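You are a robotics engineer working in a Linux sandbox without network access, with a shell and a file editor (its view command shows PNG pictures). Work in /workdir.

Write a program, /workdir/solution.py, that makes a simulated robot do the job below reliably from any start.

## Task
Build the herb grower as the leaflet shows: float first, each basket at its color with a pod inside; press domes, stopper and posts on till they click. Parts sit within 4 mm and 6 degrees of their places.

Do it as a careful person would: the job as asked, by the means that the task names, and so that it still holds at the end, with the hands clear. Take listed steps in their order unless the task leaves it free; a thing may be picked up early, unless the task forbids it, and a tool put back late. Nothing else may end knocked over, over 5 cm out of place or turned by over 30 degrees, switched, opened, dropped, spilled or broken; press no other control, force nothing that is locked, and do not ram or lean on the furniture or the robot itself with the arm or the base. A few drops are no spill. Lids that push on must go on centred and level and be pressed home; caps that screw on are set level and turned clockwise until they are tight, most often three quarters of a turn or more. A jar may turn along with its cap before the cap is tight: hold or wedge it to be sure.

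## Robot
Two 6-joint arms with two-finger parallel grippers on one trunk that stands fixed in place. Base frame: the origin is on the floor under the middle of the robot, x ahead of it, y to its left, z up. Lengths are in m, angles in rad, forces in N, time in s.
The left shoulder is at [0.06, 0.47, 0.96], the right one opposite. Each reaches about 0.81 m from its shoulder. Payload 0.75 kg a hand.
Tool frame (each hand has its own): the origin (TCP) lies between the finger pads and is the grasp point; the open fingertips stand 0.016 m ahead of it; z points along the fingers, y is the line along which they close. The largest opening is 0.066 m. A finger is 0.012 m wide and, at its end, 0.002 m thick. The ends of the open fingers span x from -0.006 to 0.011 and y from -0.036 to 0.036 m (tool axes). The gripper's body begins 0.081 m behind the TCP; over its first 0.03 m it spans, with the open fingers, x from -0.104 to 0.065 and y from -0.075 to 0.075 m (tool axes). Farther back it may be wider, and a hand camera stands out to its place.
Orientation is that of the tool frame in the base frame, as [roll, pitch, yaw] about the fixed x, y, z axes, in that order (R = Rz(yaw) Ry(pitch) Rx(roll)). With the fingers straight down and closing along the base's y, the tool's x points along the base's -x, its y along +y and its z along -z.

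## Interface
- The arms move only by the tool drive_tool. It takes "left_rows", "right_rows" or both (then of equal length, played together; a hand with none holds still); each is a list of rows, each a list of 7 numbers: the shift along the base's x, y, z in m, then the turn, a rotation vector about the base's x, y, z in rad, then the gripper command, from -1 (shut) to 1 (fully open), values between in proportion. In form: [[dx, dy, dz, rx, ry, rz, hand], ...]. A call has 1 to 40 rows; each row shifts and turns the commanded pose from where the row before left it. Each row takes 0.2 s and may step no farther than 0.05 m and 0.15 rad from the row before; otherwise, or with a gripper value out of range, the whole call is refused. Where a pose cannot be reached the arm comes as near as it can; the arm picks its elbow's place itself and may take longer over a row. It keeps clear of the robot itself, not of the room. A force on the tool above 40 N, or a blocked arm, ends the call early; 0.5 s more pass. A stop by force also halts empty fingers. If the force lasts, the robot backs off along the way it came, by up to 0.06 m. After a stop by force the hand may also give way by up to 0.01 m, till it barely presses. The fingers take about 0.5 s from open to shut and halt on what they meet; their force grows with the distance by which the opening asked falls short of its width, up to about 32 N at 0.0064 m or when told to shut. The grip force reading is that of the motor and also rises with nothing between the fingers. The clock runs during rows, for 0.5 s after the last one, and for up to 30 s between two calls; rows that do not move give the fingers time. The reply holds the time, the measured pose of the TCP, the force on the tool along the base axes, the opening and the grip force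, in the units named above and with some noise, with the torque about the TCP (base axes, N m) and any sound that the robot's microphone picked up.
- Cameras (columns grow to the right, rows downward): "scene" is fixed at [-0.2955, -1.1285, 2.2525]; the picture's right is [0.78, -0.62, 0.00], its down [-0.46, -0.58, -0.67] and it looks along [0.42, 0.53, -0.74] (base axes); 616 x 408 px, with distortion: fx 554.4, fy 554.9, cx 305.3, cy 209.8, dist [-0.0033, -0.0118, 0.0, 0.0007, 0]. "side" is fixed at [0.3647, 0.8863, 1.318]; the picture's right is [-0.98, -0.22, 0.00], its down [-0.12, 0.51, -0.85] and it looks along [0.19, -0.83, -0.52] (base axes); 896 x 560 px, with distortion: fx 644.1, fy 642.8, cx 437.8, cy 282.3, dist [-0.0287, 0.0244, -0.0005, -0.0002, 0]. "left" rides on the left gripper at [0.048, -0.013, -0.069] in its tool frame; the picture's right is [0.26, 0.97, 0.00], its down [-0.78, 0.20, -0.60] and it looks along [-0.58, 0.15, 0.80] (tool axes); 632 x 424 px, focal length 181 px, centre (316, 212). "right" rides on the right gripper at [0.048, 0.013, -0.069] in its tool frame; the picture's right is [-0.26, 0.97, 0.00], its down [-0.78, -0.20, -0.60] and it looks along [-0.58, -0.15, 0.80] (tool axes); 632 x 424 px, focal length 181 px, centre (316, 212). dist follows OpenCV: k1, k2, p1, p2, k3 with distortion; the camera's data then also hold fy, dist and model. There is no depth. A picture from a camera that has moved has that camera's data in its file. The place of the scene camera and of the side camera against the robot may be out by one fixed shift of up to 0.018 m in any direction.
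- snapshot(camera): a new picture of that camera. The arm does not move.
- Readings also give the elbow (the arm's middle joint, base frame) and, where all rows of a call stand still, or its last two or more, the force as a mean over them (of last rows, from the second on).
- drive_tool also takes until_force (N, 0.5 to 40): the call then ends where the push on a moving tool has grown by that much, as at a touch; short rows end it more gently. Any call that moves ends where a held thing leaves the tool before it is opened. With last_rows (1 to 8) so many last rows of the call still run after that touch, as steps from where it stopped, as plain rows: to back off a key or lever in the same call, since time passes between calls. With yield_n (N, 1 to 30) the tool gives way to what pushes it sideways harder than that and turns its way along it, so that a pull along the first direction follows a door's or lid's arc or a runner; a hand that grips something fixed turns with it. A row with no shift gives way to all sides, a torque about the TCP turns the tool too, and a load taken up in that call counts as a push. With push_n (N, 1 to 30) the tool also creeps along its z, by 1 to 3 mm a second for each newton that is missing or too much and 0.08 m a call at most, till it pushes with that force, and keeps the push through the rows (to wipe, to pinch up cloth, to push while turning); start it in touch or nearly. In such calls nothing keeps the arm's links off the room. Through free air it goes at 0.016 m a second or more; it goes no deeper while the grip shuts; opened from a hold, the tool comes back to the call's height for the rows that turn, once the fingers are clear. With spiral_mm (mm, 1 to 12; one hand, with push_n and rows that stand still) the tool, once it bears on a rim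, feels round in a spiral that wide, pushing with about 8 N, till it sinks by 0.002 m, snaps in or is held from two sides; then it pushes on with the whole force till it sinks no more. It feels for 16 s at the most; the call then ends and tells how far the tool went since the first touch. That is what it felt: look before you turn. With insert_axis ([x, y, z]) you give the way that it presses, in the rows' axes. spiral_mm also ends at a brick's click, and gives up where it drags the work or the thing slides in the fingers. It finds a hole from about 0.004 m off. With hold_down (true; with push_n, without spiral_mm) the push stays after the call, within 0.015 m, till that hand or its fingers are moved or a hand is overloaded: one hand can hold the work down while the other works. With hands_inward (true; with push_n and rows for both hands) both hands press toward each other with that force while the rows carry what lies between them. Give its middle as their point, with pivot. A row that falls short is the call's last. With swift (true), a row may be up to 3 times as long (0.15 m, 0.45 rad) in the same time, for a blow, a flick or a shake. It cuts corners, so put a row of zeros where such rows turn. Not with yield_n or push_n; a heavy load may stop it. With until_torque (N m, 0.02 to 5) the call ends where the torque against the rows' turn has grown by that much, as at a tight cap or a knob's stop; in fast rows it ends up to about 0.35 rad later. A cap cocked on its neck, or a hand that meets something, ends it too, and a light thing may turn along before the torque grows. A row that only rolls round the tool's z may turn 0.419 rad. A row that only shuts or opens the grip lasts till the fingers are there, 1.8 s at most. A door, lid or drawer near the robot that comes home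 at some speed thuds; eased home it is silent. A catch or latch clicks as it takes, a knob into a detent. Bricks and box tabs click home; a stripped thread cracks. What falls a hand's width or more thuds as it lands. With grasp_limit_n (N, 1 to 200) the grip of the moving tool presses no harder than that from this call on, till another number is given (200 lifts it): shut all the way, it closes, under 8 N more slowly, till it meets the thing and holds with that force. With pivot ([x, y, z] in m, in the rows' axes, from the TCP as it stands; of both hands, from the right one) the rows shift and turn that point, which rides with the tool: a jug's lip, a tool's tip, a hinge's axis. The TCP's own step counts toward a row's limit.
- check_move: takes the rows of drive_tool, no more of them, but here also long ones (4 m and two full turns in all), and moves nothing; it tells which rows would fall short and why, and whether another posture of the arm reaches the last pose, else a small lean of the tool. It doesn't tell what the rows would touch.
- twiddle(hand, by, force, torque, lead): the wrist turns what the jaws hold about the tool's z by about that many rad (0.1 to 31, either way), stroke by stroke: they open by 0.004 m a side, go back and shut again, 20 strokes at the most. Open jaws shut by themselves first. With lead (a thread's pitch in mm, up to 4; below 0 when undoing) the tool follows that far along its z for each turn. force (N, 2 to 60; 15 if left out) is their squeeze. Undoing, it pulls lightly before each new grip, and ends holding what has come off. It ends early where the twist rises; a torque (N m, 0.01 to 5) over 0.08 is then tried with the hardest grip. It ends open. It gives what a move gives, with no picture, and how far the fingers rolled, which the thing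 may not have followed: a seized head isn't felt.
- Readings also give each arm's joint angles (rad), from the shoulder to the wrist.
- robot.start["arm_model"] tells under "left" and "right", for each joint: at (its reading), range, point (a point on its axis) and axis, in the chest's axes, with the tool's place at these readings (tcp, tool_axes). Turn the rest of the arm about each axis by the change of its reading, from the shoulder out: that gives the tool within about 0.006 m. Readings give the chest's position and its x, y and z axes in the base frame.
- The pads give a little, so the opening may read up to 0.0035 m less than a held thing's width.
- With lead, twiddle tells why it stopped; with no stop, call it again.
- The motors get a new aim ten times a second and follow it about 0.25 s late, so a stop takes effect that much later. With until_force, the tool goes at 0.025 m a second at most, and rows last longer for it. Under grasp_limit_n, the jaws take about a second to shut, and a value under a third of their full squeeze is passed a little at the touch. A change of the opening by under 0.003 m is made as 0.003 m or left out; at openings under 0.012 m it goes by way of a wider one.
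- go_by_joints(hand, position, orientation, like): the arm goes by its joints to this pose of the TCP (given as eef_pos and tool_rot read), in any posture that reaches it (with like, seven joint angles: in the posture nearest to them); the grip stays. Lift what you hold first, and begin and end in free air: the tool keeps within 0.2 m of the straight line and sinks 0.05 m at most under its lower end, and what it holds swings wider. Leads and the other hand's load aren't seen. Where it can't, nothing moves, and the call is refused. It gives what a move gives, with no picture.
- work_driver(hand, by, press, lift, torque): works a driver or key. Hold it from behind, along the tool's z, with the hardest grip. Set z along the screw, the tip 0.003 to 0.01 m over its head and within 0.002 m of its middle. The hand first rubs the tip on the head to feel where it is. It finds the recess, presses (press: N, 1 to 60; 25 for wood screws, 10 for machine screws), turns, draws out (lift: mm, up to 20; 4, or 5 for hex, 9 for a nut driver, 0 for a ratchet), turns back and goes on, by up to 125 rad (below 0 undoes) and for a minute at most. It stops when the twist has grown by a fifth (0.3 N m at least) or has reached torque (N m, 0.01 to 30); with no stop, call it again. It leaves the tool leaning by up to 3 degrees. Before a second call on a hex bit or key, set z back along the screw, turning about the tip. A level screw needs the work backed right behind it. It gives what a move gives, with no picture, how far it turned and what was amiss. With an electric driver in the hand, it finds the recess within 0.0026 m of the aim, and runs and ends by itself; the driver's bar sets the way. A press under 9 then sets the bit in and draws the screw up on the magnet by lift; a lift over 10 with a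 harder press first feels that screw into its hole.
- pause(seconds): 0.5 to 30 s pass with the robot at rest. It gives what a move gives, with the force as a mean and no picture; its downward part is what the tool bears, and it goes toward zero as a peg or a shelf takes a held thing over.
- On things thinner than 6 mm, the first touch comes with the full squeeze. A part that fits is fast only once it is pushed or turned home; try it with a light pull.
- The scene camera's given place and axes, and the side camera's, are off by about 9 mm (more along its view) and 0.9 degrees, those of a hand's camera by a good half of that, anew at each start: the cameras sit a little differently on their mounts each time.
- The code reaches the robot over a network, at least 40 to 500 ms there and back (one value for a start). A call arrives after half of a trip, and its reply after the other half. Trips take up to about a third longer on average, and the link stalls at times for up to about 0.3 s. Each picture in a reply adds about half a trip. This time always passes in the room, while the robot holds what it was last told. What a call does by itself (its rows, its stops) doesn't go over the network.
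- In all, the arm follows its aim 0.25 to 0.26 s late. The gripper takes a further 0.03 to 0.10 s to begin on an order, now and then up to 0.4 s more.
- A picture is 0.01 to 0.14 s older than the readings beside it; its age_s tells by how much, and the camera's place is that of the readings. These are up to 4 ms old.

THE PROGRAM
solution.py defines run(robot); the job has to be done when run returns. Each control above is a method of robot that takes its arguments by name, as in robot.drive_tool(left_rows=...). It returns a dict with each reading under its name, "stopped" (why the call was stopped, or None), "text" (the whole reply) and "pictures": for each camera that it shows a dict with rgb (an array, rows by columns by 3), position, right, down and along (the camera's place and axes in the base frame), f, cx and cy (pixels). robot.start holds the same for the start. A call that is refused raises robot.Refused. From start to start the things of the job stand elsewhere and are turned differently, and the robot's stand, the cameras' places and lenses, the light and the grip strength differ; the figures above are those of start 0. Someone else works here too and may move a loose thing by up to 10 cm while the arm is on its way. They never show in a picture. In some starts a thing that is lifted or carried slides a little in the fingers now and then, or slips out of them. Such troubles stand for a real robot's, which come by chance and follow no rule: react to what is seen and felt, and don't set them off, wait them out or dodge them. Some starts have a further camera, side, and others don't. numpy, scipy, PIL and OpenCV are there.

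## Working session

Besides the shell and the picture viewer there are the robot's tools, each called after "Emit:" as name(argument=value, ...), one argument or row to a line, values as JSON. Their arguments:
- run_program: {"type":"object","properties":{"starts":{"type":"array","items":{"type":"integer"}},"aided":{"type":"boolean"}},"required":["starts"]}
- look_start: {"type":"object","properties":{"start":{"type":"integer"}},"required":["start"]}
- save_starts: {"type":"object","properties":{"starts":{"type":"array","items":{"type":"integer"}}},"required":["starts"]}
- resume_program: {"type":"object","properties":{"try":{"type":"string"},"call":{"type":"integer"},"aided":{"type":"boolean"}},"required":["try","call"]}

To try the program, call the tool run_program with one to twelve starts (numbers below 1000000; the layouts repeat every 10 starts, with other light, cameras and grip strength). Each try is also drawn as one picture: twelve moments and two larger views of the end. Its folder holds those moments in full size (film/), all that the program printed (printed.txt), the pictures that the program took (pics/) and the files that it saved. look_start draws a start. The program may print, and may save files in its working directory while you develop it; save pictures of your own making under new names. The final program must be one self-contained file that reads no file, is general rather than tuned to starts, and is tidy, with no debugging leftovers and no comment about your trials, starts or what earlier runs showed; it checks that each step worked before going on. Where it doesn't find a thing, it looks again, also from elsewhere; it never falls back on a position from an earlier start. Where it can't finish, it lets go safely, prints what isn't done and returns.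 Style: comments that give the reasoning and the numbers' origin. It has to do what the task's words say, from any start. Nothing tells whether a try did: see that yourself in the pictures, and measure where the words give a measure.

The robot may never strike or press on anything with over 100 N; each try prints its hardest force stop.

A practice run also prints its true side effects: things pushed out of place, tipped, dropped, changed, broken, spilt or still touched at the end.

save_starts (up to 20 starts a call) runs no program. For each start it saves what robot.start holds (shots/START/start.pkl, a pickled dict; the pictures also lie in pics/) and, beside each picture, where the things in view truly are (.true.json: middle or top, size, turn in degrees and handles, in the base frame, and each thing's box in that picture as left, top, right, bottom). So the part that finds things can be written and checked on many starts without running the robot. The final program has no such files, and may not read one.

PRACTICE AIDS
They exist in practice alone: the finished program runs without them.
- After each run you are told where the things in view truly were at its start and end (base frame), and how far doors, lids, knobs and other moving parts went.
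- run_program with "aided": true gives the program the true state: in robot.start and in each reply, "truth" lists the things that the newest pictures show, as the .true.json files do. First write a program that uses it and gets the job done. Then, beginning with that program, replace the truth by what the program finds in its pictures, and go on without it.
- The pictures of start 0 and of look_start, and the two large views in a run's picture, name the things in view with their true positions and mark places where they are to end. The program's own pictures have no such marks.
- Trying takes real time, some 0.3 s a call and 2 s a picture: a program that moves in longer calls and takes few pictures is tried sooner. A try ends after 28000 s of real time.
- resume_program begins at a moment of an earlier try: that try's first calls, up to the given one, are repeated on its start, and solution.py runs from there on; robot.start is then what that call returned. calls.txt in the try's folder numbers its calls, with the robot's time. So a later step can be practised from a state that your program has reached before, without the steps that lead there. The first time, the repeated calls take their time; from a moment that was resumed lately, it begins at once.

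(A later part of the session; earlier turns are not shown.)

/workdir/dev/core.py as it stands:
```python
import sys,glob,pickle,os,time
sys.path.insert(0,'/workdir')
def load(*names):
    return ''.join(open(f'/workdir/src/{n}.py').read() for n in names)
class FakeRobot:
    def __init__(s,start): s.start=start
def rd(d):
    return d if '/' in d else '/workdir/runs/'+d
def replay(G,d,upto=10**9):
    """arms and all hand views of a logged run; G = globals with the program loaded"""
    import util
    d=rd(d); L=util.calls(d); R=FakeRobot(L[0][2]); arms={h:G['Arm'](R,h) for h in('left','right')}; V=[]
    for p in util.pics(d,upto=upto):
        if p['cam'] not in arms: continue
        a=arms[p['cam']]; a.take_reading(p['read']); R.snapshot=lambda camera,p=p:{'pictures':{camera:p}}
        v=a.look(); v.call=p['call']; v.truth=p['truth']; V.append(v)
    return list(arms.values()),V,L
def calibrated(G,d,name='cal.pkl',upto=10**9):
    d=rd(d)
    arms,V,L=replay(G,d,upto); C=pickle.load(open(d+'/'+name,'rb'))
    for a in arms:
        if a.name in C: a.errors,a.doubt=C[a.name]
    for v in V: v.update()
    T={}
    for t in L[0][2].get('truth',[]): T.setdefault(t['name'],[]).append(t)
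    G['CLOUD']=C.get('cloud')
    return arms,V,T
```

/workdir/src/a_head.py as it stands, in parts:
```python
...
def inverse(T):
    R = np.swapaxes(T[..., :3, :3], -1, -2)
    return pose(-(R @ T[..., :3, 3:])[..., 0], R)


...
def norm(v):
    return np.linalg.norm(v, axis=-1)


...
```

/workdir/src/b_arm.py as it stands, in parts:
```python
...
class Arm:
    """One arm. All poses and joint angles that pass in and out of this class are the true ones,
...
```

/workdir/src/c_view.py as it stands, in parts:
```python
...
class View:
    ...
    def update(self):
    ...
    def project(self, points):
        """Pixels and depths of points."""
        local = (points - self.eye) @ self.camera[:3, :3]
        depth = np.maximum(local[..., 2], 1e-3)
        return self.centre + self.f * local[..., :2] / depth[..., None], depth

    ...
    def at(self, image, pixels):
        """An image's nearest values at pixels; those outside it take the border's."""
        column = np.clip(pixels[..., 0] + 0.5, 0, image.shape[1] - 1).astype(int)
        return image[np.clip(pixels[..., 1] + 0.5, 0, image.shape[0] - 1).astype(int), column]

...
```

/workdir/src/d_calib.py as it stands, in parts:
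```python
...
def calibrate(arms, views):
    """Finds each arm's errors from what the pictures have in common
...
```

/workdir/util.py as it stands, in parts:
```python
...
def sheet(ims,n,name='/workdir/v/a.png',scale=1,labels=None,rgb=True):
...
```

Emit:
run_program(
  starts=[20,21,22,23,24,25,26,27,28,29],
  aided=true,
)

```text
start 20: the program ran to its end; ended at 307 s after 128 calls; force stops 1, the hardest at 40 N; side effects: none; picture: runs/007_start20/film.png
truly, at the start (base frame, m): stoneware trough middle [0.559, 0.074, 0.773], turned 27.0 degrees; level float middle [0.561, -0.13, 0.79], turned -98.0 degrees; planting deck middle [0.571, 0.437, 0.761], turned 0.0 degrees; green seed basket middle [0.665, -0.387, 0.769], turned -19.0 degrees; peat pod middle [0.457, -0.257, 0.771], turned -90.0 degrees; purple seed basket middle [0.457, -0.327, 0.781], turned -90.0 degrees; peat pod middle [0.533, -0.257, 0.771], turned -90.0 degrees; yellow seed basket middle [0.769, -0.345, 0.758], turned -129.0 degrees; peat pod middle [0.581, -0.26, 0.771], turned 80.0 degrees; red seed basket middle [0.533, -0.327, 0.781], turned -90.0 degrees; peat pod middle [0.685, -0.257, 0.771], turned -90.0 degrees; lamp bar middle [0.571, 0.33, 0.768], turned 0.0 degrees; humidity dome middle [0.457, -0.19, 0.764], turned -90.0 degrees; humidity dome middle [0.533, -0.19, 0.764], turned -90.0 degrees; humidity dome middle [0.609, -0.19, 0.764], turned -90.0 degrees; humidity dome middle [0.719, -0.176, 0.764], turned 108.0 degrees
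truly, at the end (base frame, m): stoneware trough middle [0.512, 0.108, 0.773], turned 16.0 degrees; level float middle [0.561, -0.13, 0.79], turned -98.0 degrees; planting deck middle [0.571, 0.437, 0.761], turned 0.0 degrees; green seed basket middle [0.665, -0.387, 0.769], turned -19.0 degrees; peat pod middle [0.457, -0.257, 0.771], turned -90.0 degrees; purple seed basket middle [0.457, -0.327, 0.781], turned -90.0 degrees; peat pod middle [0.533, -0.257, 0.771], turned -90.0 degrees; yellow seed basket middle [0.769, -0.345, 0.758], turned -129.0 degrees; peat pod middle [0.581, -0.26, 0.771], turned 80.0 degrees; red seed basket middle [0.533, -0.327, 0.781], turned -90.0 degrees; peat pod middle [0.685, -0.257, 0.771], turned -90.0 degrees; lamp bar middle [0.571, 0.33, 0.768], turned 0.0 degrees; humidity dome middle [0.457, -0.19, 0.764], turned -90.0 degrees; humidity dome middle [0.533, -0.19, 0.764], turned -90.0 degrees; humidity dome middle [0.609, -0.19, 0.764], turned -90.0 degrees; humidity dome middle [0.719, -0.176, 0.764], turned 108.0 degrees

start 21: the program ran to its end; ended at 267 s after 127 calls; force stops 0; side effects: none; picture: runs/007_start21/film.png
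truly, at the start (base frame, m): stoneware trough middle [0.497, 0.064, 0.773], turned -37.0 degrees; level float middle [0.62, -0.147, 0.79], turned 109.0 degrees; planting deck middle [0.571, 0.437, 0.761], turned 0.0 degrees; green seed basket middle [0.609, -0.347, 0.781], turned -90.0 degrees; peat pod middle [0.412, -0.271, 0.771], turned -2.0 degrees; purple seed basket middle [0.457, -0.347, 0.781], turned -90.0 degrees; peat pod middle [0.496, -0.291, 0.771], turned -178.0 degrees; yellow seed basket middle [0.685, -0.347, 0.781], turned -90.0 degrees; peat pod middle [0.609, -0.277, 0.771], turned -90.0 degrees; red seed basket middle [0.533, -0.347, 0.781], turned -90.0 degrees; peat pod middle [0.724, -0.28, 0.771], turned 167.0 degrees; lamp bar middle [0.571, 0.33, 0.768], turned 0.0 degrees; humidity dome middle [0.457, -0.21, 0.764], turned -90.0 degrees; humidity dome middle [0.533, -0.21, 0.764], turned -90.0 degrees; humidity dome middle [0.609, -0.21, 0.764], turned -90.0 degrees; humidity dome middle [0.685, -0.21, 0.764], turned -90.0 degrees
truly, at the end (base frame, m): stoneware trough middle [0.441, 0.115, 0.773], turned -37.0 degrees; level float middle [0.62, -0.147, 0.79], turned 109.0 degrees; planting deck middle [0.571, 0.437, 0.761], turned 0.0 degrees; green seed basket middle [0.609, -0.347, 0.781], turned -90.0 degrees; peat pod middle [0.412, -0.271, 0.771], turned -2.0 degrees; purple seed basket middle [0.457, -0.347, 0.781], turned -90.0 degrees; peat pod middle [0.496, -0.291, 0.771], turned -178.0 degrees; yellow seed basket middle [0.685, -0.347, 0.781], turned -90.0 degrees; peat pod middle [0.609, -0.277, 0.771], turned -90.0 degrees; red seed basket middle [0.533, -0.347, 0.781], turned -90.0 degrees; peat pod middle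 [0.724, -0.28, 0.771], turned 167.0 degrees; lamp bar middle [0.571, 0.33, 0.768], turned 0.0 degrees; humidity dome middle [0.457, -0.21, 0.764], turned -90.0 degrees; humidity dome middle [0.533, -0.21, 0.764], turned -90.0 degrees; humidity dome middle [0.609, -0.21, 0.764], turned -90.0 degrees; humidity dome middle [0.685, -0.21, 0.764], turned -90.0 degrees

start 22: the program ran to its end; ended at 283 s after 130 calls; force stops 0; side effects: none; picture: runs/007_start22/film.png
truly, at the start (base frame, m): stoneware trough middle [0.572, 0.001, 0.773], turned -133.0 degrees; level float middle [0.649, -0.194, 0.79], turned 100.0 degrees; planting deck middle [0.623, 0.389, 0.761], turned 1.0 degrees; green seed basket middle [0.659, -0.397, 0.781], turned -90.0 degrees; peat pod middle [0.535, -0.359, 0.772], turned -82.0 degrees; purple seed basket middle [0.418, -0.379, 0.754], turned 96.0 degrees; peat pod middle [0.583, -0.327, 0.771], turned -90.0 degrees; yellow seed basket middle [0.735, -0.397, 0.781], turned -90.0 degrees; peat pod middle [0.627, -0.319, 0.771], turned -7.0 degrees; red seed basket middle [0.583, -0.397, 0.781], turned -90.0 degrees; peat pod middle [0.761, -0.341, 0.771], turned 155.0 degrees; lamp bar middle [0.626, 0.282, 0.768], turned 1.0 degrees; humidity dome middle [0.501, -0.282, 0.764], turned 17.0 degrees; humidity dome middle [0.583, -0.26, 0.764], turned -90.0 degrees; humidity dome middle [0.659, -0.26, 0.764], turned -90.0 degrees; humidity dome middle [0.736, -0.283, 0.764], turned -160.0 degrees
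truly, at the end (base frame, m): stoneware trough middle [0.66, -0.026, 0.773], turned -135.0 degrees; level float middle [0.649, -0.194, 0.79], turned 100.0 degrees; planting deck middle [0.618, 0.396, 0.761], turned -1.0 degrees; green seed basket middle [0.659, -0.397, 0.781], turned -90.0 degrees; peat pod middle [0.535, -0.359, 0.772], turned -82.0 degrees; purple seed basket middle [0.418, -0.379, 0.754], turned 96.0 degrees; peat pod middle [0.583, -0.327, 0.771], turned -90.0 degrees; yellow seed basket middle [0.735, -0.397, 0.781], turned -90.0 degrees; peat pod middle [0.627, -0.319, 0.771], turned -7.0 degrees; red seed basket middle [0.583, -0.397, 0.781], turned -90.0 degrees; peat pod middle [0.761, -0.341, 0.771], turned 155.0 degrees; lamp bar middle [0.616, 0.289, 0.768], turned -1.0 degrees; humidity dome middle [0.501, -0.282, 0.764], turned 17.0 degrees; humidity dome middle [0.583, -0.26, 0.764], turned -90.0 degrees; humidity dome middle [0.659, -0.26, 0.764], turned -90.0 degrees; humidity dome middle [0.736, -0.283, 0.764], turned -160.0 degrees

start 23: the program ran to its end; ended at 268 s after 127 calls; force stops 0; side effects: none; picture: runs/007_start23/film.png
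truly, at the start (base frame, m): stoneware trough middle [0.491, 0.167, 0.773], turned -140.0 degrees; level float middle [0.612, -0.057, 0.79], turned -86.0 degrees; planting deck middle [0.521, 0.537, 0.761], turned 0.0 degrees; green seed basket middle [0.587, -0.251, 0.781], turned -86.0 degrees; peat pod middle [0.385, -0.19, 0.771], turned 175.0 degrees; purple seed basket middle [0.436, -0.261, 0.781], turned -86.0 degrees; peat pod middle [0.452, -0.134, 0.771], turned -7.0 degrees; yellow seed basket middle [0.663, -0.245, 0.781], turned -86.0 degrees; peat pod middle [0.582, -0.181, 0.771], turned -86.0 degrees; red seed basket middle [0.511, -0.256, 0.781], turned -86.0 degrees; peat pod middle [0.658, -0.176, 0.771], turned -86.0 degrees; lamp bar middle [0.521, 0.43, 0.768], turned 0.0 degrees; humidity dome middle [0.38, -0.122, 0.764], turned -41.0 degrees; humidity dome middle [0.502, -0.119, 0.764], turned -86.0 degrees; humidity dome middle [0.559, -0.093, 0.764], turned 167.0 degrees; humidity dome middle [0.653, -0.109, 0.764], turned -86.0 degrees
truly, at the end (base frame, m): stoneware trough middle [0.454, 0.191, 0.773], turned -125.0 degrees; level float middle [0.612, -0.057, 0.79], turned -86.0 degrees; planting deck middle [0.521, 0.537, 0.761], turned 0.0 degrees; green seed basket middle [0.587, -0.251, 0.781], turned -86.0 degrees; peat pod middle [0.385, -0.19, 0.771], turned 175.0 degrees; purple seed basket middle [0.436, -0.261, 0.781], turned -86.0 degrees; peat pod middle [0.452, -0.134, 0.771], turned -7.0 degrees; yellow seed basket middle [0.663, -0.245, 0.781], turned -86.0 degrees; peat pod middle [0.582, -0.181, 0.771], turned -86.0 degrees; red seed basket middle [0.511, -0.256, 0.781], turned -86.0 degrees; peat pod middle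 [0.658, -0.176, 0.771], turned -86.0 degrees; lamp bar middle [0.521, 0.43, 0.768], turned 0.0 degrees; humidity dome middle [0.38, -0.122, 0.764], turned -41.0 degrees; humidity dome middle [0.502, -0.119, 0.764], turned -86.0 degrees; humidity dome middle [0.559, -0.093, 0.764], turned 167.0 degrees; humidity dome middle [0.653, -0.109, 0.764], turned -86.0 degrees

start 24: the program ran to its end; ended at 267 s after 128 calls; force stops 2, the hardest at 40 N; side effects: none; picture: runs/007_start24/film.png
truly, at the start (base frame, m): stoneware trough middle [0.538, 0.169, 0.773], turned -151.0 degrees; level float middle [0.591, -0.038, 0.79], turned -111.0 degrees; planting deck middle [0.571, 0.537, 0.761], turned 0.0 degrees; green seed basket middle [0.609, -0.247, 0.781], turned -90.0 degrees; peat pod middle [0.422, -0.195, 0.771], turned 45.0 degrees; purple seed basket middle [0.457, -0.247, 0.781], turned -90.0 degrees; peat pod middle [0.533, -0.177, 0.771], turned -90.0 degrees; yellow seed basket middle [0.78, -0.281, 0.757], turned -113.0 degrees; peat pod middle [0.585, -0.188, 0.771], turned -7.0 degrees; red seed basket middle [0.533, -0.247, 0.781], turned -90.0 degrees; peat pod middle [0.685, -0.177, 0.771], turned -90.0 degrees; lamp bar middle [0.571, 0.43, 0.768], turned 0.0 degrees; humidity dome middle [0.4, -0.114, 0.762], turned -161.0 degrees; humidity dome middle [0.553, -0.092, 0.764], turned 6.0 degrees; humidity dome middle [0.609, -0.11, 0.764], turned -90.0 degrees; humidity dome middle [0.685, -0.11, 0.764], turned -90.0 degrees
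truly, at the end (base frame, m): stoneware trough middle [0.486, 0.189, 0.773], turned -140.0 degrees; level float middle [0.591, -0.038, 0.79], turned -111.0 degrees; planting deck middle [0.571, 0.537, 0.761], turned 0.0 degrees; green seed basket middle [0.609, -0.247, 0.781], turned -90.0 degrees; peat pod middle [0.422, -0.195, 0.771], turned 45.0 degrees; purple seed basket middle [0.457, -0.247, 0.781], turned -90.0 degrees; peat pod middle [0.533, -0.177, 0.771], turned -90.0 degrees; yellow seed basket middle [0.78, -0.281, 0.757], turned -113.0 degrees; peat pod middle [0.585, -0.188, 0.771], turned -7.0 degrees; red seed basket middle [0.533, -0.247, 0.781], turned -90.0 degrees; peat pod middle [0.685, -0.177, 0.771], turned -90.0 degrees; lamp bar middle [0.571, 0.43, 0.768], turned 0.0 degrees; humidity dome middle [0.4, -0.114, 0.762], turned -161.0 degrees; humidity dome middle [0.553, -0.092, 0.764], turned 6.0 degrees; humidity dome middle [0.609, -0.11, 0.764], turned -90.0 degrees; humidity dome middle [0.685, -0.11, 0.764], turned -90.0 degrees

start 25: the program ran to its end; ended at 271 s after 128 calls; force stops 0; side effects: none; picture: runs/007_start25/film.png
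truly, at the start (base frame, m): stoneware trough middle [0.591, 0.194, 0.773], turned -157.0 degrees; level float middle [0.65, -0.06, 0.79], turned -90.0 degrees; planting deck middle [0.571, 0.537, 0.761], turned 0.0 degrees; green seed basket middle [0.613, -0.252, 0.781], turned -90.0 degrees; peat pod middle [0.488, -0.181, 0.771], turned 48.0 degrees; purple seed basket middle [0.461, -0.252, 0.781], turned -90.0 degrees; peat pod middle [0.537, -0.182, 0.771], turned -90.0 degrees; yellow seed basket middle [0.689, -0.252, 0.781], turned -90.0 degrees; peat pod middle [0.613, -0.182, 0.771], turned -90.0 degrees; red seed basket middle [0.537, -0.252, 0.781], turned -90.0 degrees; peat pod middle [0.689, -0.182, 0.771], turned -90.0 degrees; lamp bar middle [0.571, 0.43, 0.768], turned 0.0 degrees; humidity dome middle [0.427, -0.083, 0.764], turned -67.0 degrees; humidity dome middle [0.536, -0.115, 0.764], turned -90.0 degrees; humidity dome middle [0.612, -0.115, 0.764], turned -90.0 degrees; humidity dome middle [0.688, -0.115, 0.764], turned -90.0 degrees
truly, at the end (base frame, m): stoneware trough middle [0.532, 0.225, 0.773], turned -164.0 degrees; level float middle [0.65, -0.06, 0.79], turned -90.0 degrees; planting deck middle [0.571, 0.537, 0.761], turned 0.0 degrees; green seed basket middle [0.613, -0.252, 0.781], turned -90.0 degrees; peat pod middle [0.488, -0.181, 0.771], turned 48.0 degrees; purple seed basket middle [0.461, -0.252, 0.781], turned -90.0 degrees; peat pod middle [0.537, -0.182, 0.771], turned -90.0 degrees; yellow seed basket middle [0.689, -0.252, 0.781], turned -90.0 degrees; peat pod middle [0.613, -0.182, 0.771], turned -90.0 degrees; red seed basket middle [0.537, -0.252, 0.781], turned -90.0 degrees; peat pod middle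 [0.689, -0.182, 0.771], turned -90.0 degrees; lamp bar middle [0.571, 0.43, 0.768], turned 0.0 degrees; humidity dome middle [0.427, -0.083, 0.764], turned -67.0 degrees; humidity dome middle [0.536, -0.115, 0.764], turned -90.0 degrees; humidity dome middle [0.612, -0.115, 0.764], turned -90.0 degrees; humidity dome middle [0.688, -0.115, 0.764], turned -90.0 degrees

start 26: the program ran to its end; ended at 279 s after 127 calls; force stops 0; side effects: none; picture: runs/007_start26/film.png
truly, at the start (base frame, m): stoneware trough middle [0.551, 0.208, 0.773], turned -131.0 degrees; level float middle [0.558, -0.005, 0.79], turned 153.0 degrees; planting deck middle [0.52, 0.589, 0.761], turned 4.0 degrees; green seed basket middle [0.563, -0.203, 0.781], turned -89.0 degrees; peat pod middle [0.383, -0.147, 0.771], turned 168.0 degrees; purple seed basket middle [0.411, -0.205, 0.781], turned -89.0 degrees; peat pod middle [0.486, -0.134, 0.771], turned -89.0 degrees; yellow seed basket middle [0.639, -0.202, 0.781], turned -89.0 degrees; peat pod middle [0.562, -0.133, 0.771], turned -89.0 degrees; red seed basket middle [0.487, -0.204, 0.781], turned -89.0 degrees; peat pod middle [0.638, -0.132, 0.771], turned -89.0 degrees; lamp bar middle [0.527, 0.482, 0.768], turned 4.0 degrees; humidity dome middle [0.38, -0.08, 0.764], turned -129.0 degrees; humidity dome middle [0.485, -0.067, 0.764], turned -89.0 degrees; humidity dome middle [0.561, -0.066, 0.764], turned -89.0 degrees; humidity dome middle [0.653, -0.034, 0.764], turned 32.0 degrees
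truly, at the end (base frame, m): stoneware trough middle [0.465, 0.17, 0.773], turned -131.0 degrees; level float middle [0.558, -0.005, 0.79], turned 153.0 degrees; planting deck middle [0.52, 0.589, 0.761], turned 4.0 degrees; green seed basket middle [0.563, -0.203, 0.781], turned -89.0 degrees; peat pod middle [0.383, -0.147, 0.771], turned 168.0 degrees; purple seed basket middle [0.411, -0.205, 0.781], turned -89.0 degrees; peat pod middle [0.486, -0.134, 0.771], turned -89.0 degrees; yellow seed basket middle [0.639, -0.202, 0.781], turned -89.0 degrees; peat pod middle [0.562, -0.133, 0.771], turned -89.0 degrees; red seed basket middle [0.487, -0.204, 0.781], turned -89.0 degrees; peat pod middle [0.638, -0.132, 0.771], turned -89.0 degrees; lamp bar middle [0.527, 0.482, 0.768], turned 4.0 degrees; humidity dome middle [0.38, -0.08, 0.764], turned -129.0 degrees; humidity dome middle [0.485, -0.067, 0.764], turned -89.0 degrees; humidity dome middle [0.561, -0.066, 0.764], turned -89.0 degrees; humidity dome middle [0.653, -0.034, 0.764], turned 32.0 degrees

start 27: the program ran to its end; ended at 273 s after 128 calls; force stops 0; side effects: none; picture: runs/007_start27/film.png
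truly, at the start (base frame, m): stoneware trough middle [0.502, 0.202, 0.773], turned -26.0 degrees; level float middle [0.562, 0.067, 0.753], turned 27.0 degrees; planting deck middle [0.522, 0.588, 0.761], turned 1.0 degrees; green seed basket middle [0.559, -0.202, 0.781], turned -90.0 degrees; peat pod middle [0.409, -0.056, 0.771], turned 96.0 degrees; purple seed basket middle [0.407, -0.201, 0.781], turned -90.0 degrees; peat pod middle [0.457, -0.122, 0.771], turned 44.0 degrees; yellow seed basket middle [0.727, -0.263, 0.757], turned -116.0 degrees; peat pod middle [0.511, -0.125, 0.771], turned -130.0 degrees; red seed basket middle [0.483, -0.202, 0.781], turned -90.0 degrees; peat pod middle [0.668, -0.141, 0.771], turned -116.0 degrees; lamp bar middle [0.525, 0.481, 0.768], turned 1.0 degrees; humidity dome middle [0.349, -0.073, 0.762], turned -15.0 degrees; humidity dome middle [0.484, -0.065, 0.764], turned -90.0 degrees; humidity dome middle [0.56, -0.065, 0.764], turned -90.0 degrees; humidity dome middle [0.661, -0.036, 0.764], turned -170.0 degrees
truly, at the end (base frame, m): stoneware trough middle [0.435, 0.242, 0.773], turned -25.0 degrees; level float middle [0.562, 0.067, 0.753], turned 27.0 degrees; planting deck middle [0.522, 0.588, 0.761], turned 1.0 degrees; green seed basket middle [0.559, -0.202, 0.781], turned -90.0 degrees; peat pod middle [0.409, -0.056, 0.771], turned 96.0 degrees; purple seed basket middle [0.407, -0.201, 0.781], turned -90.0 degrees; peat pod middle [0.457, -0.122, 0.771], turned 44.0 degrees; yellow seed basket middle [0.727, -0.263, 0.757], turned -116.0 degrees; peat pod middle [0.511, -0.125, 0.771], turned -130.0 degrees; red seed basket middle [0.483, -0.202, 0.781], turned -90.0 degrees; peat pod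 middle [0.668, -0.141, 0.771], turned -116.0 degrees; lamp bar middle [0.525, 0.481, 0.768], turned 1.0 degrees; humidity dome middle [0.349, -0.073, 0.762], turned -15.0 degrees; humidity dome middle [0.484, -0.065, 0.764], turned -90.0 degrees; humidity dome middle [0.56, -0.065, 0.764], turned -90.0 degrees; humidity dome middle [0.661, -0.036, 0.764], turned -170.0 degrees

start 28: the program ran to its end; ended at 265 s after 127 calls; force stops 0; side effects: none; picture: runs/007_start28/film.png
truly, at the start (base frame, m): stoneware trough middle [0.55, 0.199, 0.773], turned -175.0 degrees; level float middle [0.564, 0.014, 0.79], turned -10.0 degrees; planting deck middle [0.521, 0.587, 0.761], turned 0.0 degrees; green seed basket middle [0.559, -0.197, 0.781], turned -90.0 degrees; peat pod middle [0.407, -0.127, 0.771], turned -90.0 degrees; purple seed basket middle [0.407, -0.197, 0.781], turned -90.0 degrees; peat pod middle [0.516, -0.128, 0.771], turned -79.0 degrees; yellow seed basket middle [0.685, -0.279, 0.758], turned 5.0 degrees; peat pod middle [0.559, -0.127, 0.771], turned -90.0 degrees; red seed basket middle [0.483, -0.197, 0.781], turned -90.0 degrees; peat pod middle [0.626, -0.154, 0.771], turned 151.0 degrees; lamp bar middle [0.521, 0.48, 0.768], turned 0.0 degrees; humidity dome middle [0.393, -0.064, 0.764], turned 32.0 degrees; humidity dome middle [0.483, -0.06, 0.764], turned -90.0 degrees; humidity dome middle [0.559, -0.06, 0.764], turned -90.0 degrees; humidity dome middle [0.634, -0.08, 0.764], turned 18.0 degrees
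truly, at the end (base frame, m): stoneware trough middle [0.487, 0.236, 0.773], turned -177.0 degrees; level float middle [0.564, 0.014, 0.79], turned -10.0 degrees; planting deck middle [0.521, 0.587, 0.761], turned 0.0 degrees; green seed basket middle [0.559, -0.197, 0.781], turned -90.0 degrees; peat pod middle [0.407, -0.127, 0.771], turned -90.0 degrees; purple seed basket middle [0.407, -0.197, 0.781], turned -90.0 degrees; peat pod middle [0.516, -0.128, 0.771], turned -79.0 degrees; yellow seed basket middle [0.685, -0.279, 0.758], turned 5.0 degrees; peat pod middle [0.559, -0.127, 0.771], turned -90.0 degrees; red seed basket middle [0.483, -0.197, 0.781], turned -90.0 degrees; peat pod middle [0.626, -0.154, 0.771], turned 151.0 degrees; lamp bar middle [0.521, 0.48, 0.768], turned 0.0 degrees; humidity dome middle [0.393, -0.064, 0.764], turned 32.0 degrees; humidity dome middle [0.483, -0.06, 0.764], turned -90.0 degrees; humidity dome middle [0.559, -0.06, 0.764], turned -90.0 degrees; humidity dome middle [0.634, -0.08, 0.764], turned 18.0 degrees

start 29: the program ran to its end; ended at 287 s after 128 calls; force stops 1, the hardest at 40 N; side effects: none; picture: runs/007_start29/film.png
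truly, at the start (base frame, m): stoneware trough middle [0.489, 0.088, 0.773], turned 44.0 degrees; level float middle [0.581, -0.145, 0.79], turned -80.0 degrees; planting deck middle [0.571, 0.437, 0.761], turned 0.0 degrees; green seed basket middle [0.602, -0.354, 0.781], turned -91.0 degrees; peat pod middle [0.451, -0.281, 0.771], turned -91.0 degrees; purple seed basket middle [0.45, -0.351, 0.781], turned -91.0 degrees; peat pod middle [0.527, -0.283, 0.771], turned -91.0 degrees; yellow seed basket middle [0.756, -0.324, 0.758], turned 139.0 degrees; peat pod middle [0.603, -0.284, 0.771], turned -91.0 degrees; red seed basket middle [0.526, -0.353, 0.781], turned -91.0 degrees; peat pod middle [0.714, -0.305, 0.771], turned 128.0 degrees; lamp bar middle [0.571, 0.33, 0.768], turned 0.0 degrees; humidity dome middle [0.468, -0.226, 0.764], turned 161.0 degrees; humidity dome middle [0.529, -0.216, 0.764], turned -91.0 degrees; humidity dome middle [0.605, -0.217, 0.764], turned -91.0 degrees; humidity dome middle [0.681, -0.219, 0.764], turned -91.0 degrees
truly, at the end (base frame, m): stoneware trough middle [0.443, 0.115, 0.773], turned 53.0 degrees; level float middle [0.581, -0.145, 0.79], turned -80.0 degrees; planting deck middle [0.571, 0.438, 0.761], turned 0.0 degrees; green seed basket middle [0.602, -0.354, 0.781], turned -91.0 degrees; peat pod middle [0.451, -0.281, 0.771], turned -91.0 degrees; purple seed basket middle [0.45, -0.351, 0.781], turned -91.0 degrees; peat pod middle [0.527, -0.283, 0.771], turned -91.0 degrees; yellow seed basket middle [0.756, -0.324, 0.758], turned 139.0 degrees; peat pod middle [0.603, -0.284, 0.771], turned -91.0 degrees; red seed basket middle [0.526, -0.353, 0.781], turned -91.0 degrees; peat pod middle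 [0.714, -0.305, 0.771], turned 128.0 degrees; lamp bar middle [0.57, 0.331, 0.768], turned 0.0 degrees; humidity dome middle [0.468, -0.226, 0.764], turned 161.0 degrees; humidity dome middle [0.529, -0.216, 0.764], turned -91.0 degrees; humidity dome middle [0.605, -0.217, 0.764], turned -91.0 degrees; humidity dome middle [0.681, -0.219, 0.764], turned -91.0 degrees
```

```bash
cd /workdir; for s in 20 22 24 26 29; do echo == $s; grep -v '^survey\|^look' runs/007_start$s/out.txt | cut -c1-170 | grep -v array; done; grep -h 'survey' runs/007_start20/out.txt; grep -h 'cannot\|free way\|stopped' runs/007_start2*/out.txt
```

```text
== 20
fit [0.72] [563.27  75.22 741.64] 27.24556287557001
at [-0.7   0.12 -0.82 -0.2  -1.35  2.51]
before [-0.8   0.23 -1.22 -1.7  -2.68  2.56] 0.03 [1.7, -1.1, 3.3] 
shut [-0.9   1.02 -2.23  2.58 -1.5   1.01] 0.0059 [10.8, -12.0, 0.2] 
lift 0.01 [-0.41  3.32 -7.27  8.98  9.43 -7.96] 0.0059 [0.7, 0.0, -13.1] 
lift 0.02 [ -0.02   4.42 -11.31  16.4   16.11 -11.01] 0.0059 [2.5, -1.2, -14.2] 
lift 0.03 [ -0.03   5.52 -16.83  20.86  20.1  -12.02] 0.0061 [-0.5, 0.2, -2.8] 
lift 0 [-2.61  1.39 -1.89 15.85 15.24  0.02] 0.0059 [4.5, -5.6, 8.8] 
drag 0.02 [  0.77   0.72  -2.11   7.22  -3.54 -41.88] 0.0059 [16.9, -18.4, -6.9] 
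drag 0.04 [  2.36   0.62  -1.85   5.62  -4.64 -50.43] 0.0065 [16.0, -16.2, -8.1] 
drag 0.06 [  2.46   0.6   -1.91   6.93  -3.15 -43.88] 0.007 [13.2, -13.0, -6.5] 
drag 0.08 [  1.17  -0.43  -2.05   1.21  -5.83 -49.22] 0.0074 [9.3, -9.1, -9.2] 
open [  0.57  -0.44  -1.75   2.25  -2.53 -41.21] 0.0304 [-6.6, 6.4, 0.3] 
== 22
fit [0.73] [576.4    3.38 742.51] -132.55302187852212
at [-0.77  0.32  1.22 -1.51 -4.81 -7.27]
before [-0.87  0.41  0.72 -1.52 -4.79 -7.37] 0.0299 [2.1, -1.5, 4.0] 
shut [-1.79  1.   -1.99 -0.72 -1.95 -7.46] 0.0 [8.3, -4.9, -4.7] 
lift 0.01 [  1.85  -0.46   6.66  -5.68 -10.18  -1.17] 0.0 [-2.8, 2.5, -4.9] 
lift 0.02 [ 1.41  0.02  3.64 -6.6  -8.    0.85] 0.0 [16.9, -8.8, -6.7] 
lift 0.03 [ 1.56  0.29  0.73 -0.92 -1.5   1.84] 0.0 [2.6, -1.6, -7.1] 
lift 0 [-0.69  0.6  -0.79 -4.36 -2.53 -2.12] 0.0 [0.5, -1.2, 4.6] 
drag 0.02 [-0.91 -0.09 -1.47 -1.51 -1.95 -6.98] 0.0 [22.6, -11.1, -6.2] 
drag 0.04 [-1.04  0.07 -1.    0.95 -3.36 -6.1 ] 0.0 [19.5, -10.4, -6.6] 
drag 0.06 [ 0.55  0.09 -0.89  5.62  1.95 -4.51] 0.0 [19.5, -10.2, -6.4] 
drag 0.08 [ -0.9   -3.07   1.62   5.05  -9.54 -23.64] 0.0 [16.9, -10.5, -6.9] 
open [ -1.7   -3.37   2.03   6.19 -10.32 -25.22] 0.0299 [-0.5, 0.3, -1.9] 
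== 24
fit [0.63] [544.36 166.48 743.38] -150.86257224734683
at [-0.05  1.76 -1.84  2.95  4.26  4.65]
before [-0.15  1.76 -2.16  3.52  6.18  4.68] 0.03 [-2.5, 0.5, 4.1] 
shut [-0.24  2.15 -2.26  6.99  3.84 -8.28] 0.0059 [-14.5, 4.3, -0.7] 
lift 0.01 [ -2.13   2.94 -11.45  12.26  12.33  -6.46] 0.0059 [11.9, -2.5, -10.1] 
lift 0.02 [ -4.3    4.85 -19.99  17.46  25.29  -3.71] 0.0059 [5.3, -0.7, -1.4] 
lift 0.03 [ -4.65   3.68 -24.55  22.97  32.35  -6.65] 0.0059 [2.2, -0.9, -3.1] 
lift 0 [-1.62  3.09 -2.31  6.49  7.79 -7.85] 0.0059 [11.5, -2.9, -4.8] 
drag 0.02 [ 3.54  6.28 -2.2  -4.15  4.98 32.07] 0.0059 [25.1, -5.6, -6.4] 
drag 0.04 [ 4.78  9.04 -2.44 -8.47  5.01 64.56] 0.0059 [23.6, -5.7, -8.5] 
drag 0.06 [  6.08  10.31  -2.93 -12.68   5.21  72.24] 0.0063 [22.4, -4.6, -7.1] 
drag 0.08 [  5.46  10.95  -3.36 -12.65   9.    79.54] 0.0066 [20.6, -5.4, -6.7] 
open [  5.65  10.2   -2.75 -18.51   6.8   78.37] 0.0297 [5.4, -2.2, 2.2] 
== 26
fit [0.45] [552.44 207.7  738.56] -131.12060011840697
at [-1.47  0.09 -1.    2.17  3.53  0.78]
before [-1.57  0.1  -1.28  2.71  5.45  0.82] 0.03 [-6.7, 1.1, 2.8] 
shut [-1.57 -0.    0.5   2.18  3.52  0.76] 0.0 [7.5, -1.3, -1.3] 
lift 0.01 [ 1.08 -0.71  2.86 -3.02 -8.56  1.21] 0.0 [7.5, -2.8, -5.9] 
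lift 0.02 [ 0.62 -0.7   1.49 -1.97 -4.7   1.25] 0.0 [2.3, -0.7, -6.6] 
lift 0.03 [ 1.27 -0.52  3.06 -4.45 -6.09  1.55] 0.0 [13.7, -4.5, -5.3] 
lift 0 [-0.57  0.79  1.37  3.05 -0.86 -0.72] 0.0 [3.4, -1.2, 3.9] 
drag 0.02 [-0.75  0.67  0.71  1.13 -0.34 -2.33] 0.0 [22.5, -6.7, -4.7] 
drag 0.04 [-0.6   0.43  1.24 -0.94 -0.82  0.4 ] 0.0 [20.4, -5.7, -4.9] 
drag 0.06 [-0.22  0.11  0.88 -0.9  -0.84  0.46] 0.0 [16.8, -4.8, -5.3] 
drag 0.08 [ 0.48 -0.14  1.12 -2.85 -1.34  2.48] 0.0 [16.8, -4.0, -4.0] 
open [ 0.78 -0.24  1.4  -3.09 -2.32  1.5 ] 0.03 [-1.3, 0.3, -3.1] 
== 29
fit [0.78] [493.22  87.26 739.27] 43.57674535404368
at [-0.19 -0.45 -1.47  0.94 -0.26 -4.25]
before [-0.38 -0.44 -1.78  1.41  0.6  -4.2 ] 0.0299 [3.5, -1.3, 3.4] 
shut [-0.94  0.1  -2.27  4.77  3.38 -3.93] 0.0057 [0.2, 1.0, -1.1] 
lift 0.01 [ -2.34   2.14 -12.25   7.37  14.3    7.6 ] 0.0057 [5.4, -1.9, -0.1] 
lift 0.02 [ -4.64   3.81 -19.7   15.39  30.71  10.7 ] 0.0057 [24.3, -12.0, -16.7] 
lift 0.03 [ -5.39   2.94 -24.01  21.46  35.47   6.5 ] 0.006 [16.3, -7.8, -16.5] 
lift 0 [-2.98  1.9  -2.11  5.98 11.57  8.03] 0.0057 [11.7, -5.6, -2.7] 
drag 0.02 [ 3.19  5.89 -2.5  -7.02  6.74 46.01] 0.006 [22.5, -10.1, -7.7] 
drag 0.04 [  6.06   7.54  -2.85 -11.75   7.61  65.16] 0.0062 [19.0, -8.9, -7.6] 
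drag 0.06 [  6.56   8.48  -3.14 -12.28   5.51  69.28] 0.0064 [19.4, -6.9, -6.4] 
drag 0.08 [  6.82   6.35  -1.09 -14.67  -4.46  60.23] 0.0069 [20.0, -6.5, -8.4] 
open [  6.56   5.88  -1.67 -17.09  -6.43  63.04] 0.0299 [-2.5, 0.8, 0.2] 
survey left [-0.2   0.7  -2.2   4.46 -0.66 10.32] None
survey left [ 0.1   0.4  -0.4  -2.5  -2.71  3.68] None
survey left [ 0.3  -0.3  -0.3   1.52  0.03  0.75] None
survey left [-0.7   0.6   0.4   1.91  1.88 -0.32] None
survey left [-0.    0.4   0.5   5.74 -0.2   1.7 ] None
survey left [ 0.8  -0.4  -0.6   2.14 -1.28  3.68] None
survey left [ 0.5   0.3  -0.3   1.38  1.33 -2.36] None
survey left [-1.    0.   -0.7   0.82 -3.73 -5.81] None
survey left [ 0.   -0.5   0.1   2.41  1.33  1.5 ] None
survey left [-2.6   0.6   0.5  -0.49  9.    0.04] None
survey right [-0.3  -1.5   0.8  -1.14  2.28 -3.92] None
survey right [-1.1  -0.4   0.1   0.82 -0.64 -4.97] None
survey right [-0.6  -0.5   1.1   2.63 -0.71 -5.73] None
survey right [ 0.1  -1.2   1.   -4.67  4.33 -0.41] None
survey right [ 2.    1.3   2.3  -0.03 -7.21  1.93] None
survey right [-0.3   0.    0.2  -0.18 -2.73  1.86] None
survey right [-0.9  -0.6   0.6  -2.59 -0.98 -1.53] None
survey right [-0.2  -0.3  -0.3   0.89 -3.32  4.78] None
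survey right [-1.4  -0.7   0.3  -5.8   1.9  -2.34] None
survey right [ 0.1  -0.5  -0.4  -4.3  -3.76 -0.54] None
```

View /workdir/runs/007_start22/film.png

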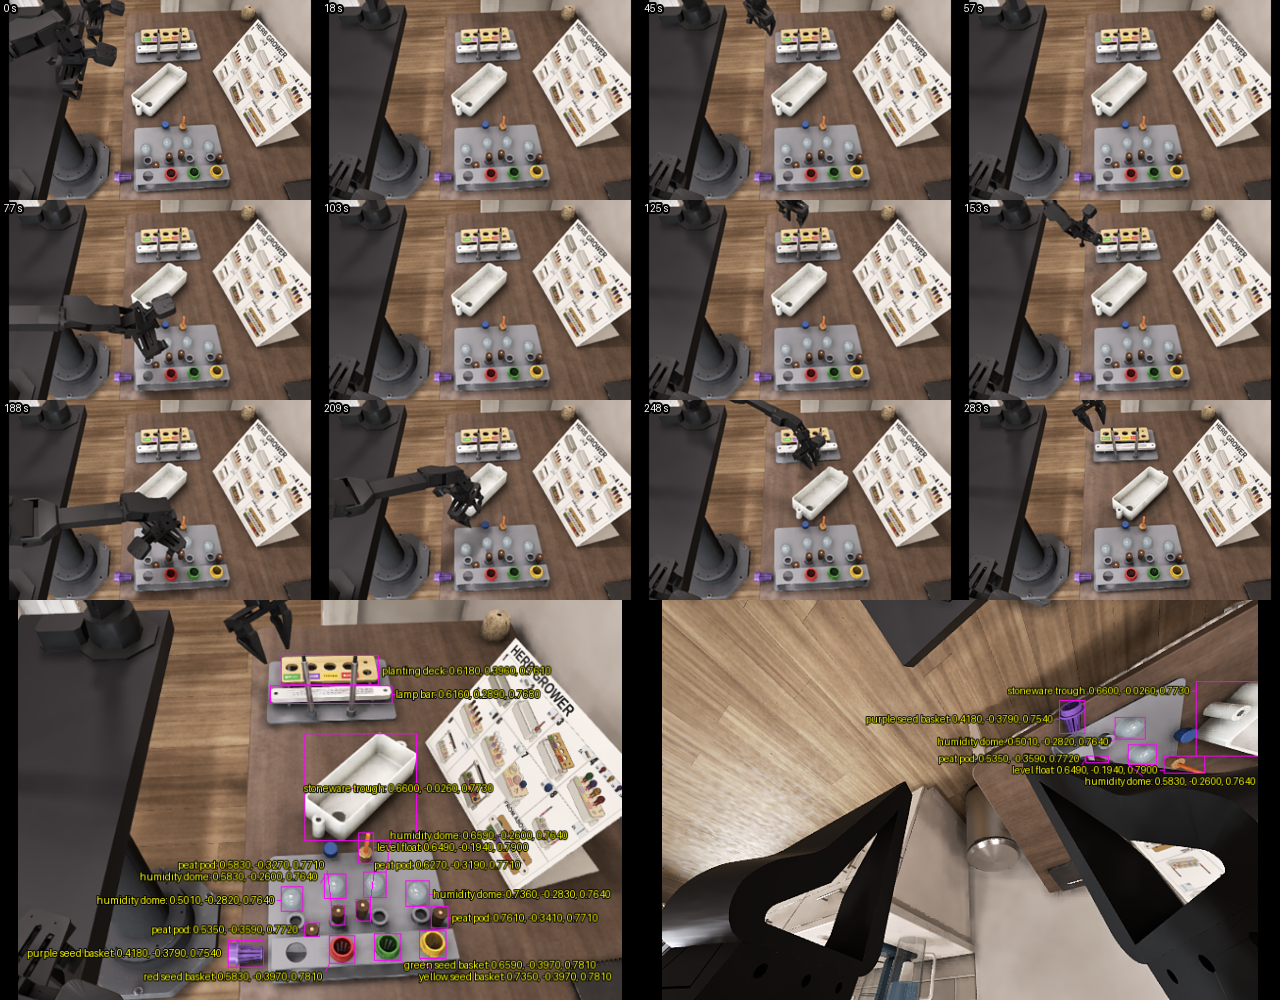

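```bash
cd /workdir/dev; cat > mkset2.py <<'E'
# survey-only and full calibration of a logged run, and how far apart they put the tool
from core import *
from util import *
exec(load('a_head','b_arm','c_view','d_calib'))
np.set_printoptions(precision=1)
for d in sys.argv[1:]:
    arms,V,L=replay(globals(),d); V=[v for v in V if v.opening>.06][:44]
    t=time.time(); X,e=calibrate(arms,V[:20]); t=time.time()-t; A=np.array([v.tool for v in V]); C=np.array([v.camera for v in V])
    pickle.dump({'cloud':X,**{a.name:(a.errors,a.doubt) for a in arms}},open(rd(d)+'/cal20.pkl','wb'))
    for v in V: v.update()
    A=np.array([v.tool for v in V]); C=np.array([v.camera for v in V])
    for a in arms: a.errors=np.zeros(15); a.doubt=Arm(a.robot,a.name).doubt
    for v in V: v.update()
    t2=time.time(); X2,e2=calibrate(arms,V); t2=time.time()-t2
    pickle.dump({'cloud':X2,**{a.name:(a.errors,a.doubt) for a in arms}},open(rd(d)+'/cal.pkl','wb'))
    B=np.array([v.tool for v in V]); D=np.array([v.camera for v in V]); s=f'{d} n={len(X)},{len(X2)} e={e:.2f},{e2:.2f} t={t:.1f},{t2:.1f}'
    for a in arms:
        m=np.array([v.arm is a for v in V])&(np.arange(len(V))>=20)
        rel=(inverse(C[m])@A[m])[0,:3,3]-(inverse(D[m])@B[m])[0,:3,3]
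        s+=f' | tool {(A[m,:3,3]-B[m,:3,3]).mean(0)*1000} cam {(C[m,:3,3]-D[m,:3,3]).mean(0)*1000} hand-eye {rel*1000}'
    print(s,flush=True)
E
(python mkset2.py 007_start2{0,1,2,3,4} > /tmp/a.txt &  python mkset2.py 007_start2{5,6,7,8,9} > /tmp/b.txt; wait); cat /tmp/a.txt /tmp/b.txt
```

```text
007_start20 n=49,101 e=0.13,0.15 t=4.2,11.3 | tool [ 0.2 -0.8 -2. ] cam [ 0.3 -0.8 -2.1] hand-eye [ 0.   0.1 -0. ] | tool [ 1.3  0.4 -1.1] cam [ 1.6  0.7 -2.7] hand-eye [-0.7  1.6 -0.6]
007_start21 n=43,95 e=0.14,0.15 t=3.8,13.3 | tool [0.4 0.1 0.9] cam [0.5 0.1 0.6] hand-eye [-0.   0.3 -0.2] | tool [ 0.8  0.5 -1.1] cam [ 0.5  0.3 -0.2] hand-eye [-0.  -0.5  1.1]
007_start22 n=43,184 e=0.13,0.14 t=4.7,16.6 | tool [-0.3 -0.5 -0.7] cam [-0.2 -0.5 -0.7] hand-eye [ 0.2 -0.  -0.1] | tool [-0.4 -1.1 -1. ] cam [-0.5 -0.9 -0.1] hand-eye [-1.2 -0.7  0.3]
007_start23 n=52,140 e=0.15,0.16 t=2.7,10.2 | tool [ 0.2 -0.5 -0. ] cam [ 0.3 -0.8  0.3] hand-eye [ 0.1 -0.1  0.7] | tool [-0.1  0.7  0.4] cam [-0.1  0.8  0.1] hand-eye [-0.2  0.1 -0.6]
007_start24 n=17,70 e=0.13,0.15 t=3.6,6.9 | tool [-0.2 -0.4  2. ] cam [-0.5 -0.8  2.5] hand-eye [-0.2 -0.3  0.8] | tool [ 0.1 -0.3  0.6] cam [-0.2 -0.4  1.8] hand-eye [-0.5 -1.1  1.2]
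007_start25 n=32,159 e=0.13,0.15 t=5.4,19.9 | tool [ 0.2 -0.  -0.9] cam [-0.1  0.1 -0.2] hand-eye [-0.  -0.6  0.2] | tool [-0.3 -0.8  0.4] cam [-0.  -0.8  0.2] hand-eye [ 0.4 -0.1 -0.6]
007_start26 n=47,103 e=0.14,0.15 t=4.4,11.0 | tool [ 0.5 -0.8  1.1] cam [ 0.1 -1.5  0.8] hand-eye [-1.   0.6  0.8] | tool [ 0.4 -0.7  0.1] cam [ 0.2 -0.9  0.5] hand-eye [-0.5 -0.2  0.7]
007_start27 n=36,117 e=0.14,0.16 t=3.8,10.3 | tool [ 0.7 -0.1 -0.9] cam [ 0.7 -0.6 -0.4] hand-eye [-0.3 -0.   1.1] | tool [-0.1  0.2 -0.3] cam [-0.4 -0.1  1.5] hand-eye [-0.4 -1.7  0.9]
007_start28 n=77,129 e=0.13,0.15 t=5.6,12.8 | tool [ 0.1 -0.3  0.3] cam [-0.  -0.2 -0.2] hand-eye [-0.3  0.3 -0.4] | tool [ 0.9 -0.2 -0.1] cam [ 0.7 -0.2  0.3] hand-eye [-0.2 -0.1  0.7]
007_start29 n=44,82 e=0.15,0.17 t=3.6,5.4 | tool [ 1.   1.4 -0.1] cam [1.  1.2 0.2] hand-eye [-0.1 -0.2  0.4] | tool [ 0.5  2.2 -2.1] cam [ 0.5  1.8 -1.6] hand-eye [-0.2 -1.2 -0.8]
```

```bash
cd /workdir/dev; cat > m1.py <<'E'
from per import *
def mosaic(V,z,cell=.002):
    X,Y=np.meshgrid(np.arange(.9,.28,-cell),np.arange(.72,-.52,-cell),indexing='ij'); P=np.stack([X,Y,0*X+z],-1); S=[]
    for v in V:
        uv,d=v.project(P); im=cv2.remap(v.rgb,np.float32(uv),None,cv2.INTER_LINEAR).astype(np.float32); im[(v.at(v.clear,uv)==0)|(norm(P-v.eye)>.45)]=np.nan; S.append(im)
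    S=np.array(S); n=np.isfinite(S[...,0]).sum(0)
    import warnings; warnings.simplefilter('ignore')
    return np.nan_to_num(np.nanmedian(S,0)).astype(np.uint8),n
ims=[]
for s in sys.argv[2:]:
    arms,V,T=calibrated(globals(),'007_start'+s,'cal20.pkl',20); m,n=mosaic(V,float(sys.argv[1])); ims.append(m)
ims.append(cv2.applyColorMap(np.uint8(np.minimum(n,10)*25),cv2.COLORMAP_JET)[...,::-1])
sheet(ims,3,labels=sys.argv[2:]+['n'])
E
python m1.py 0.77 20 21 22 23 24 25 26 27 28 29
```

```text
(no output)
```

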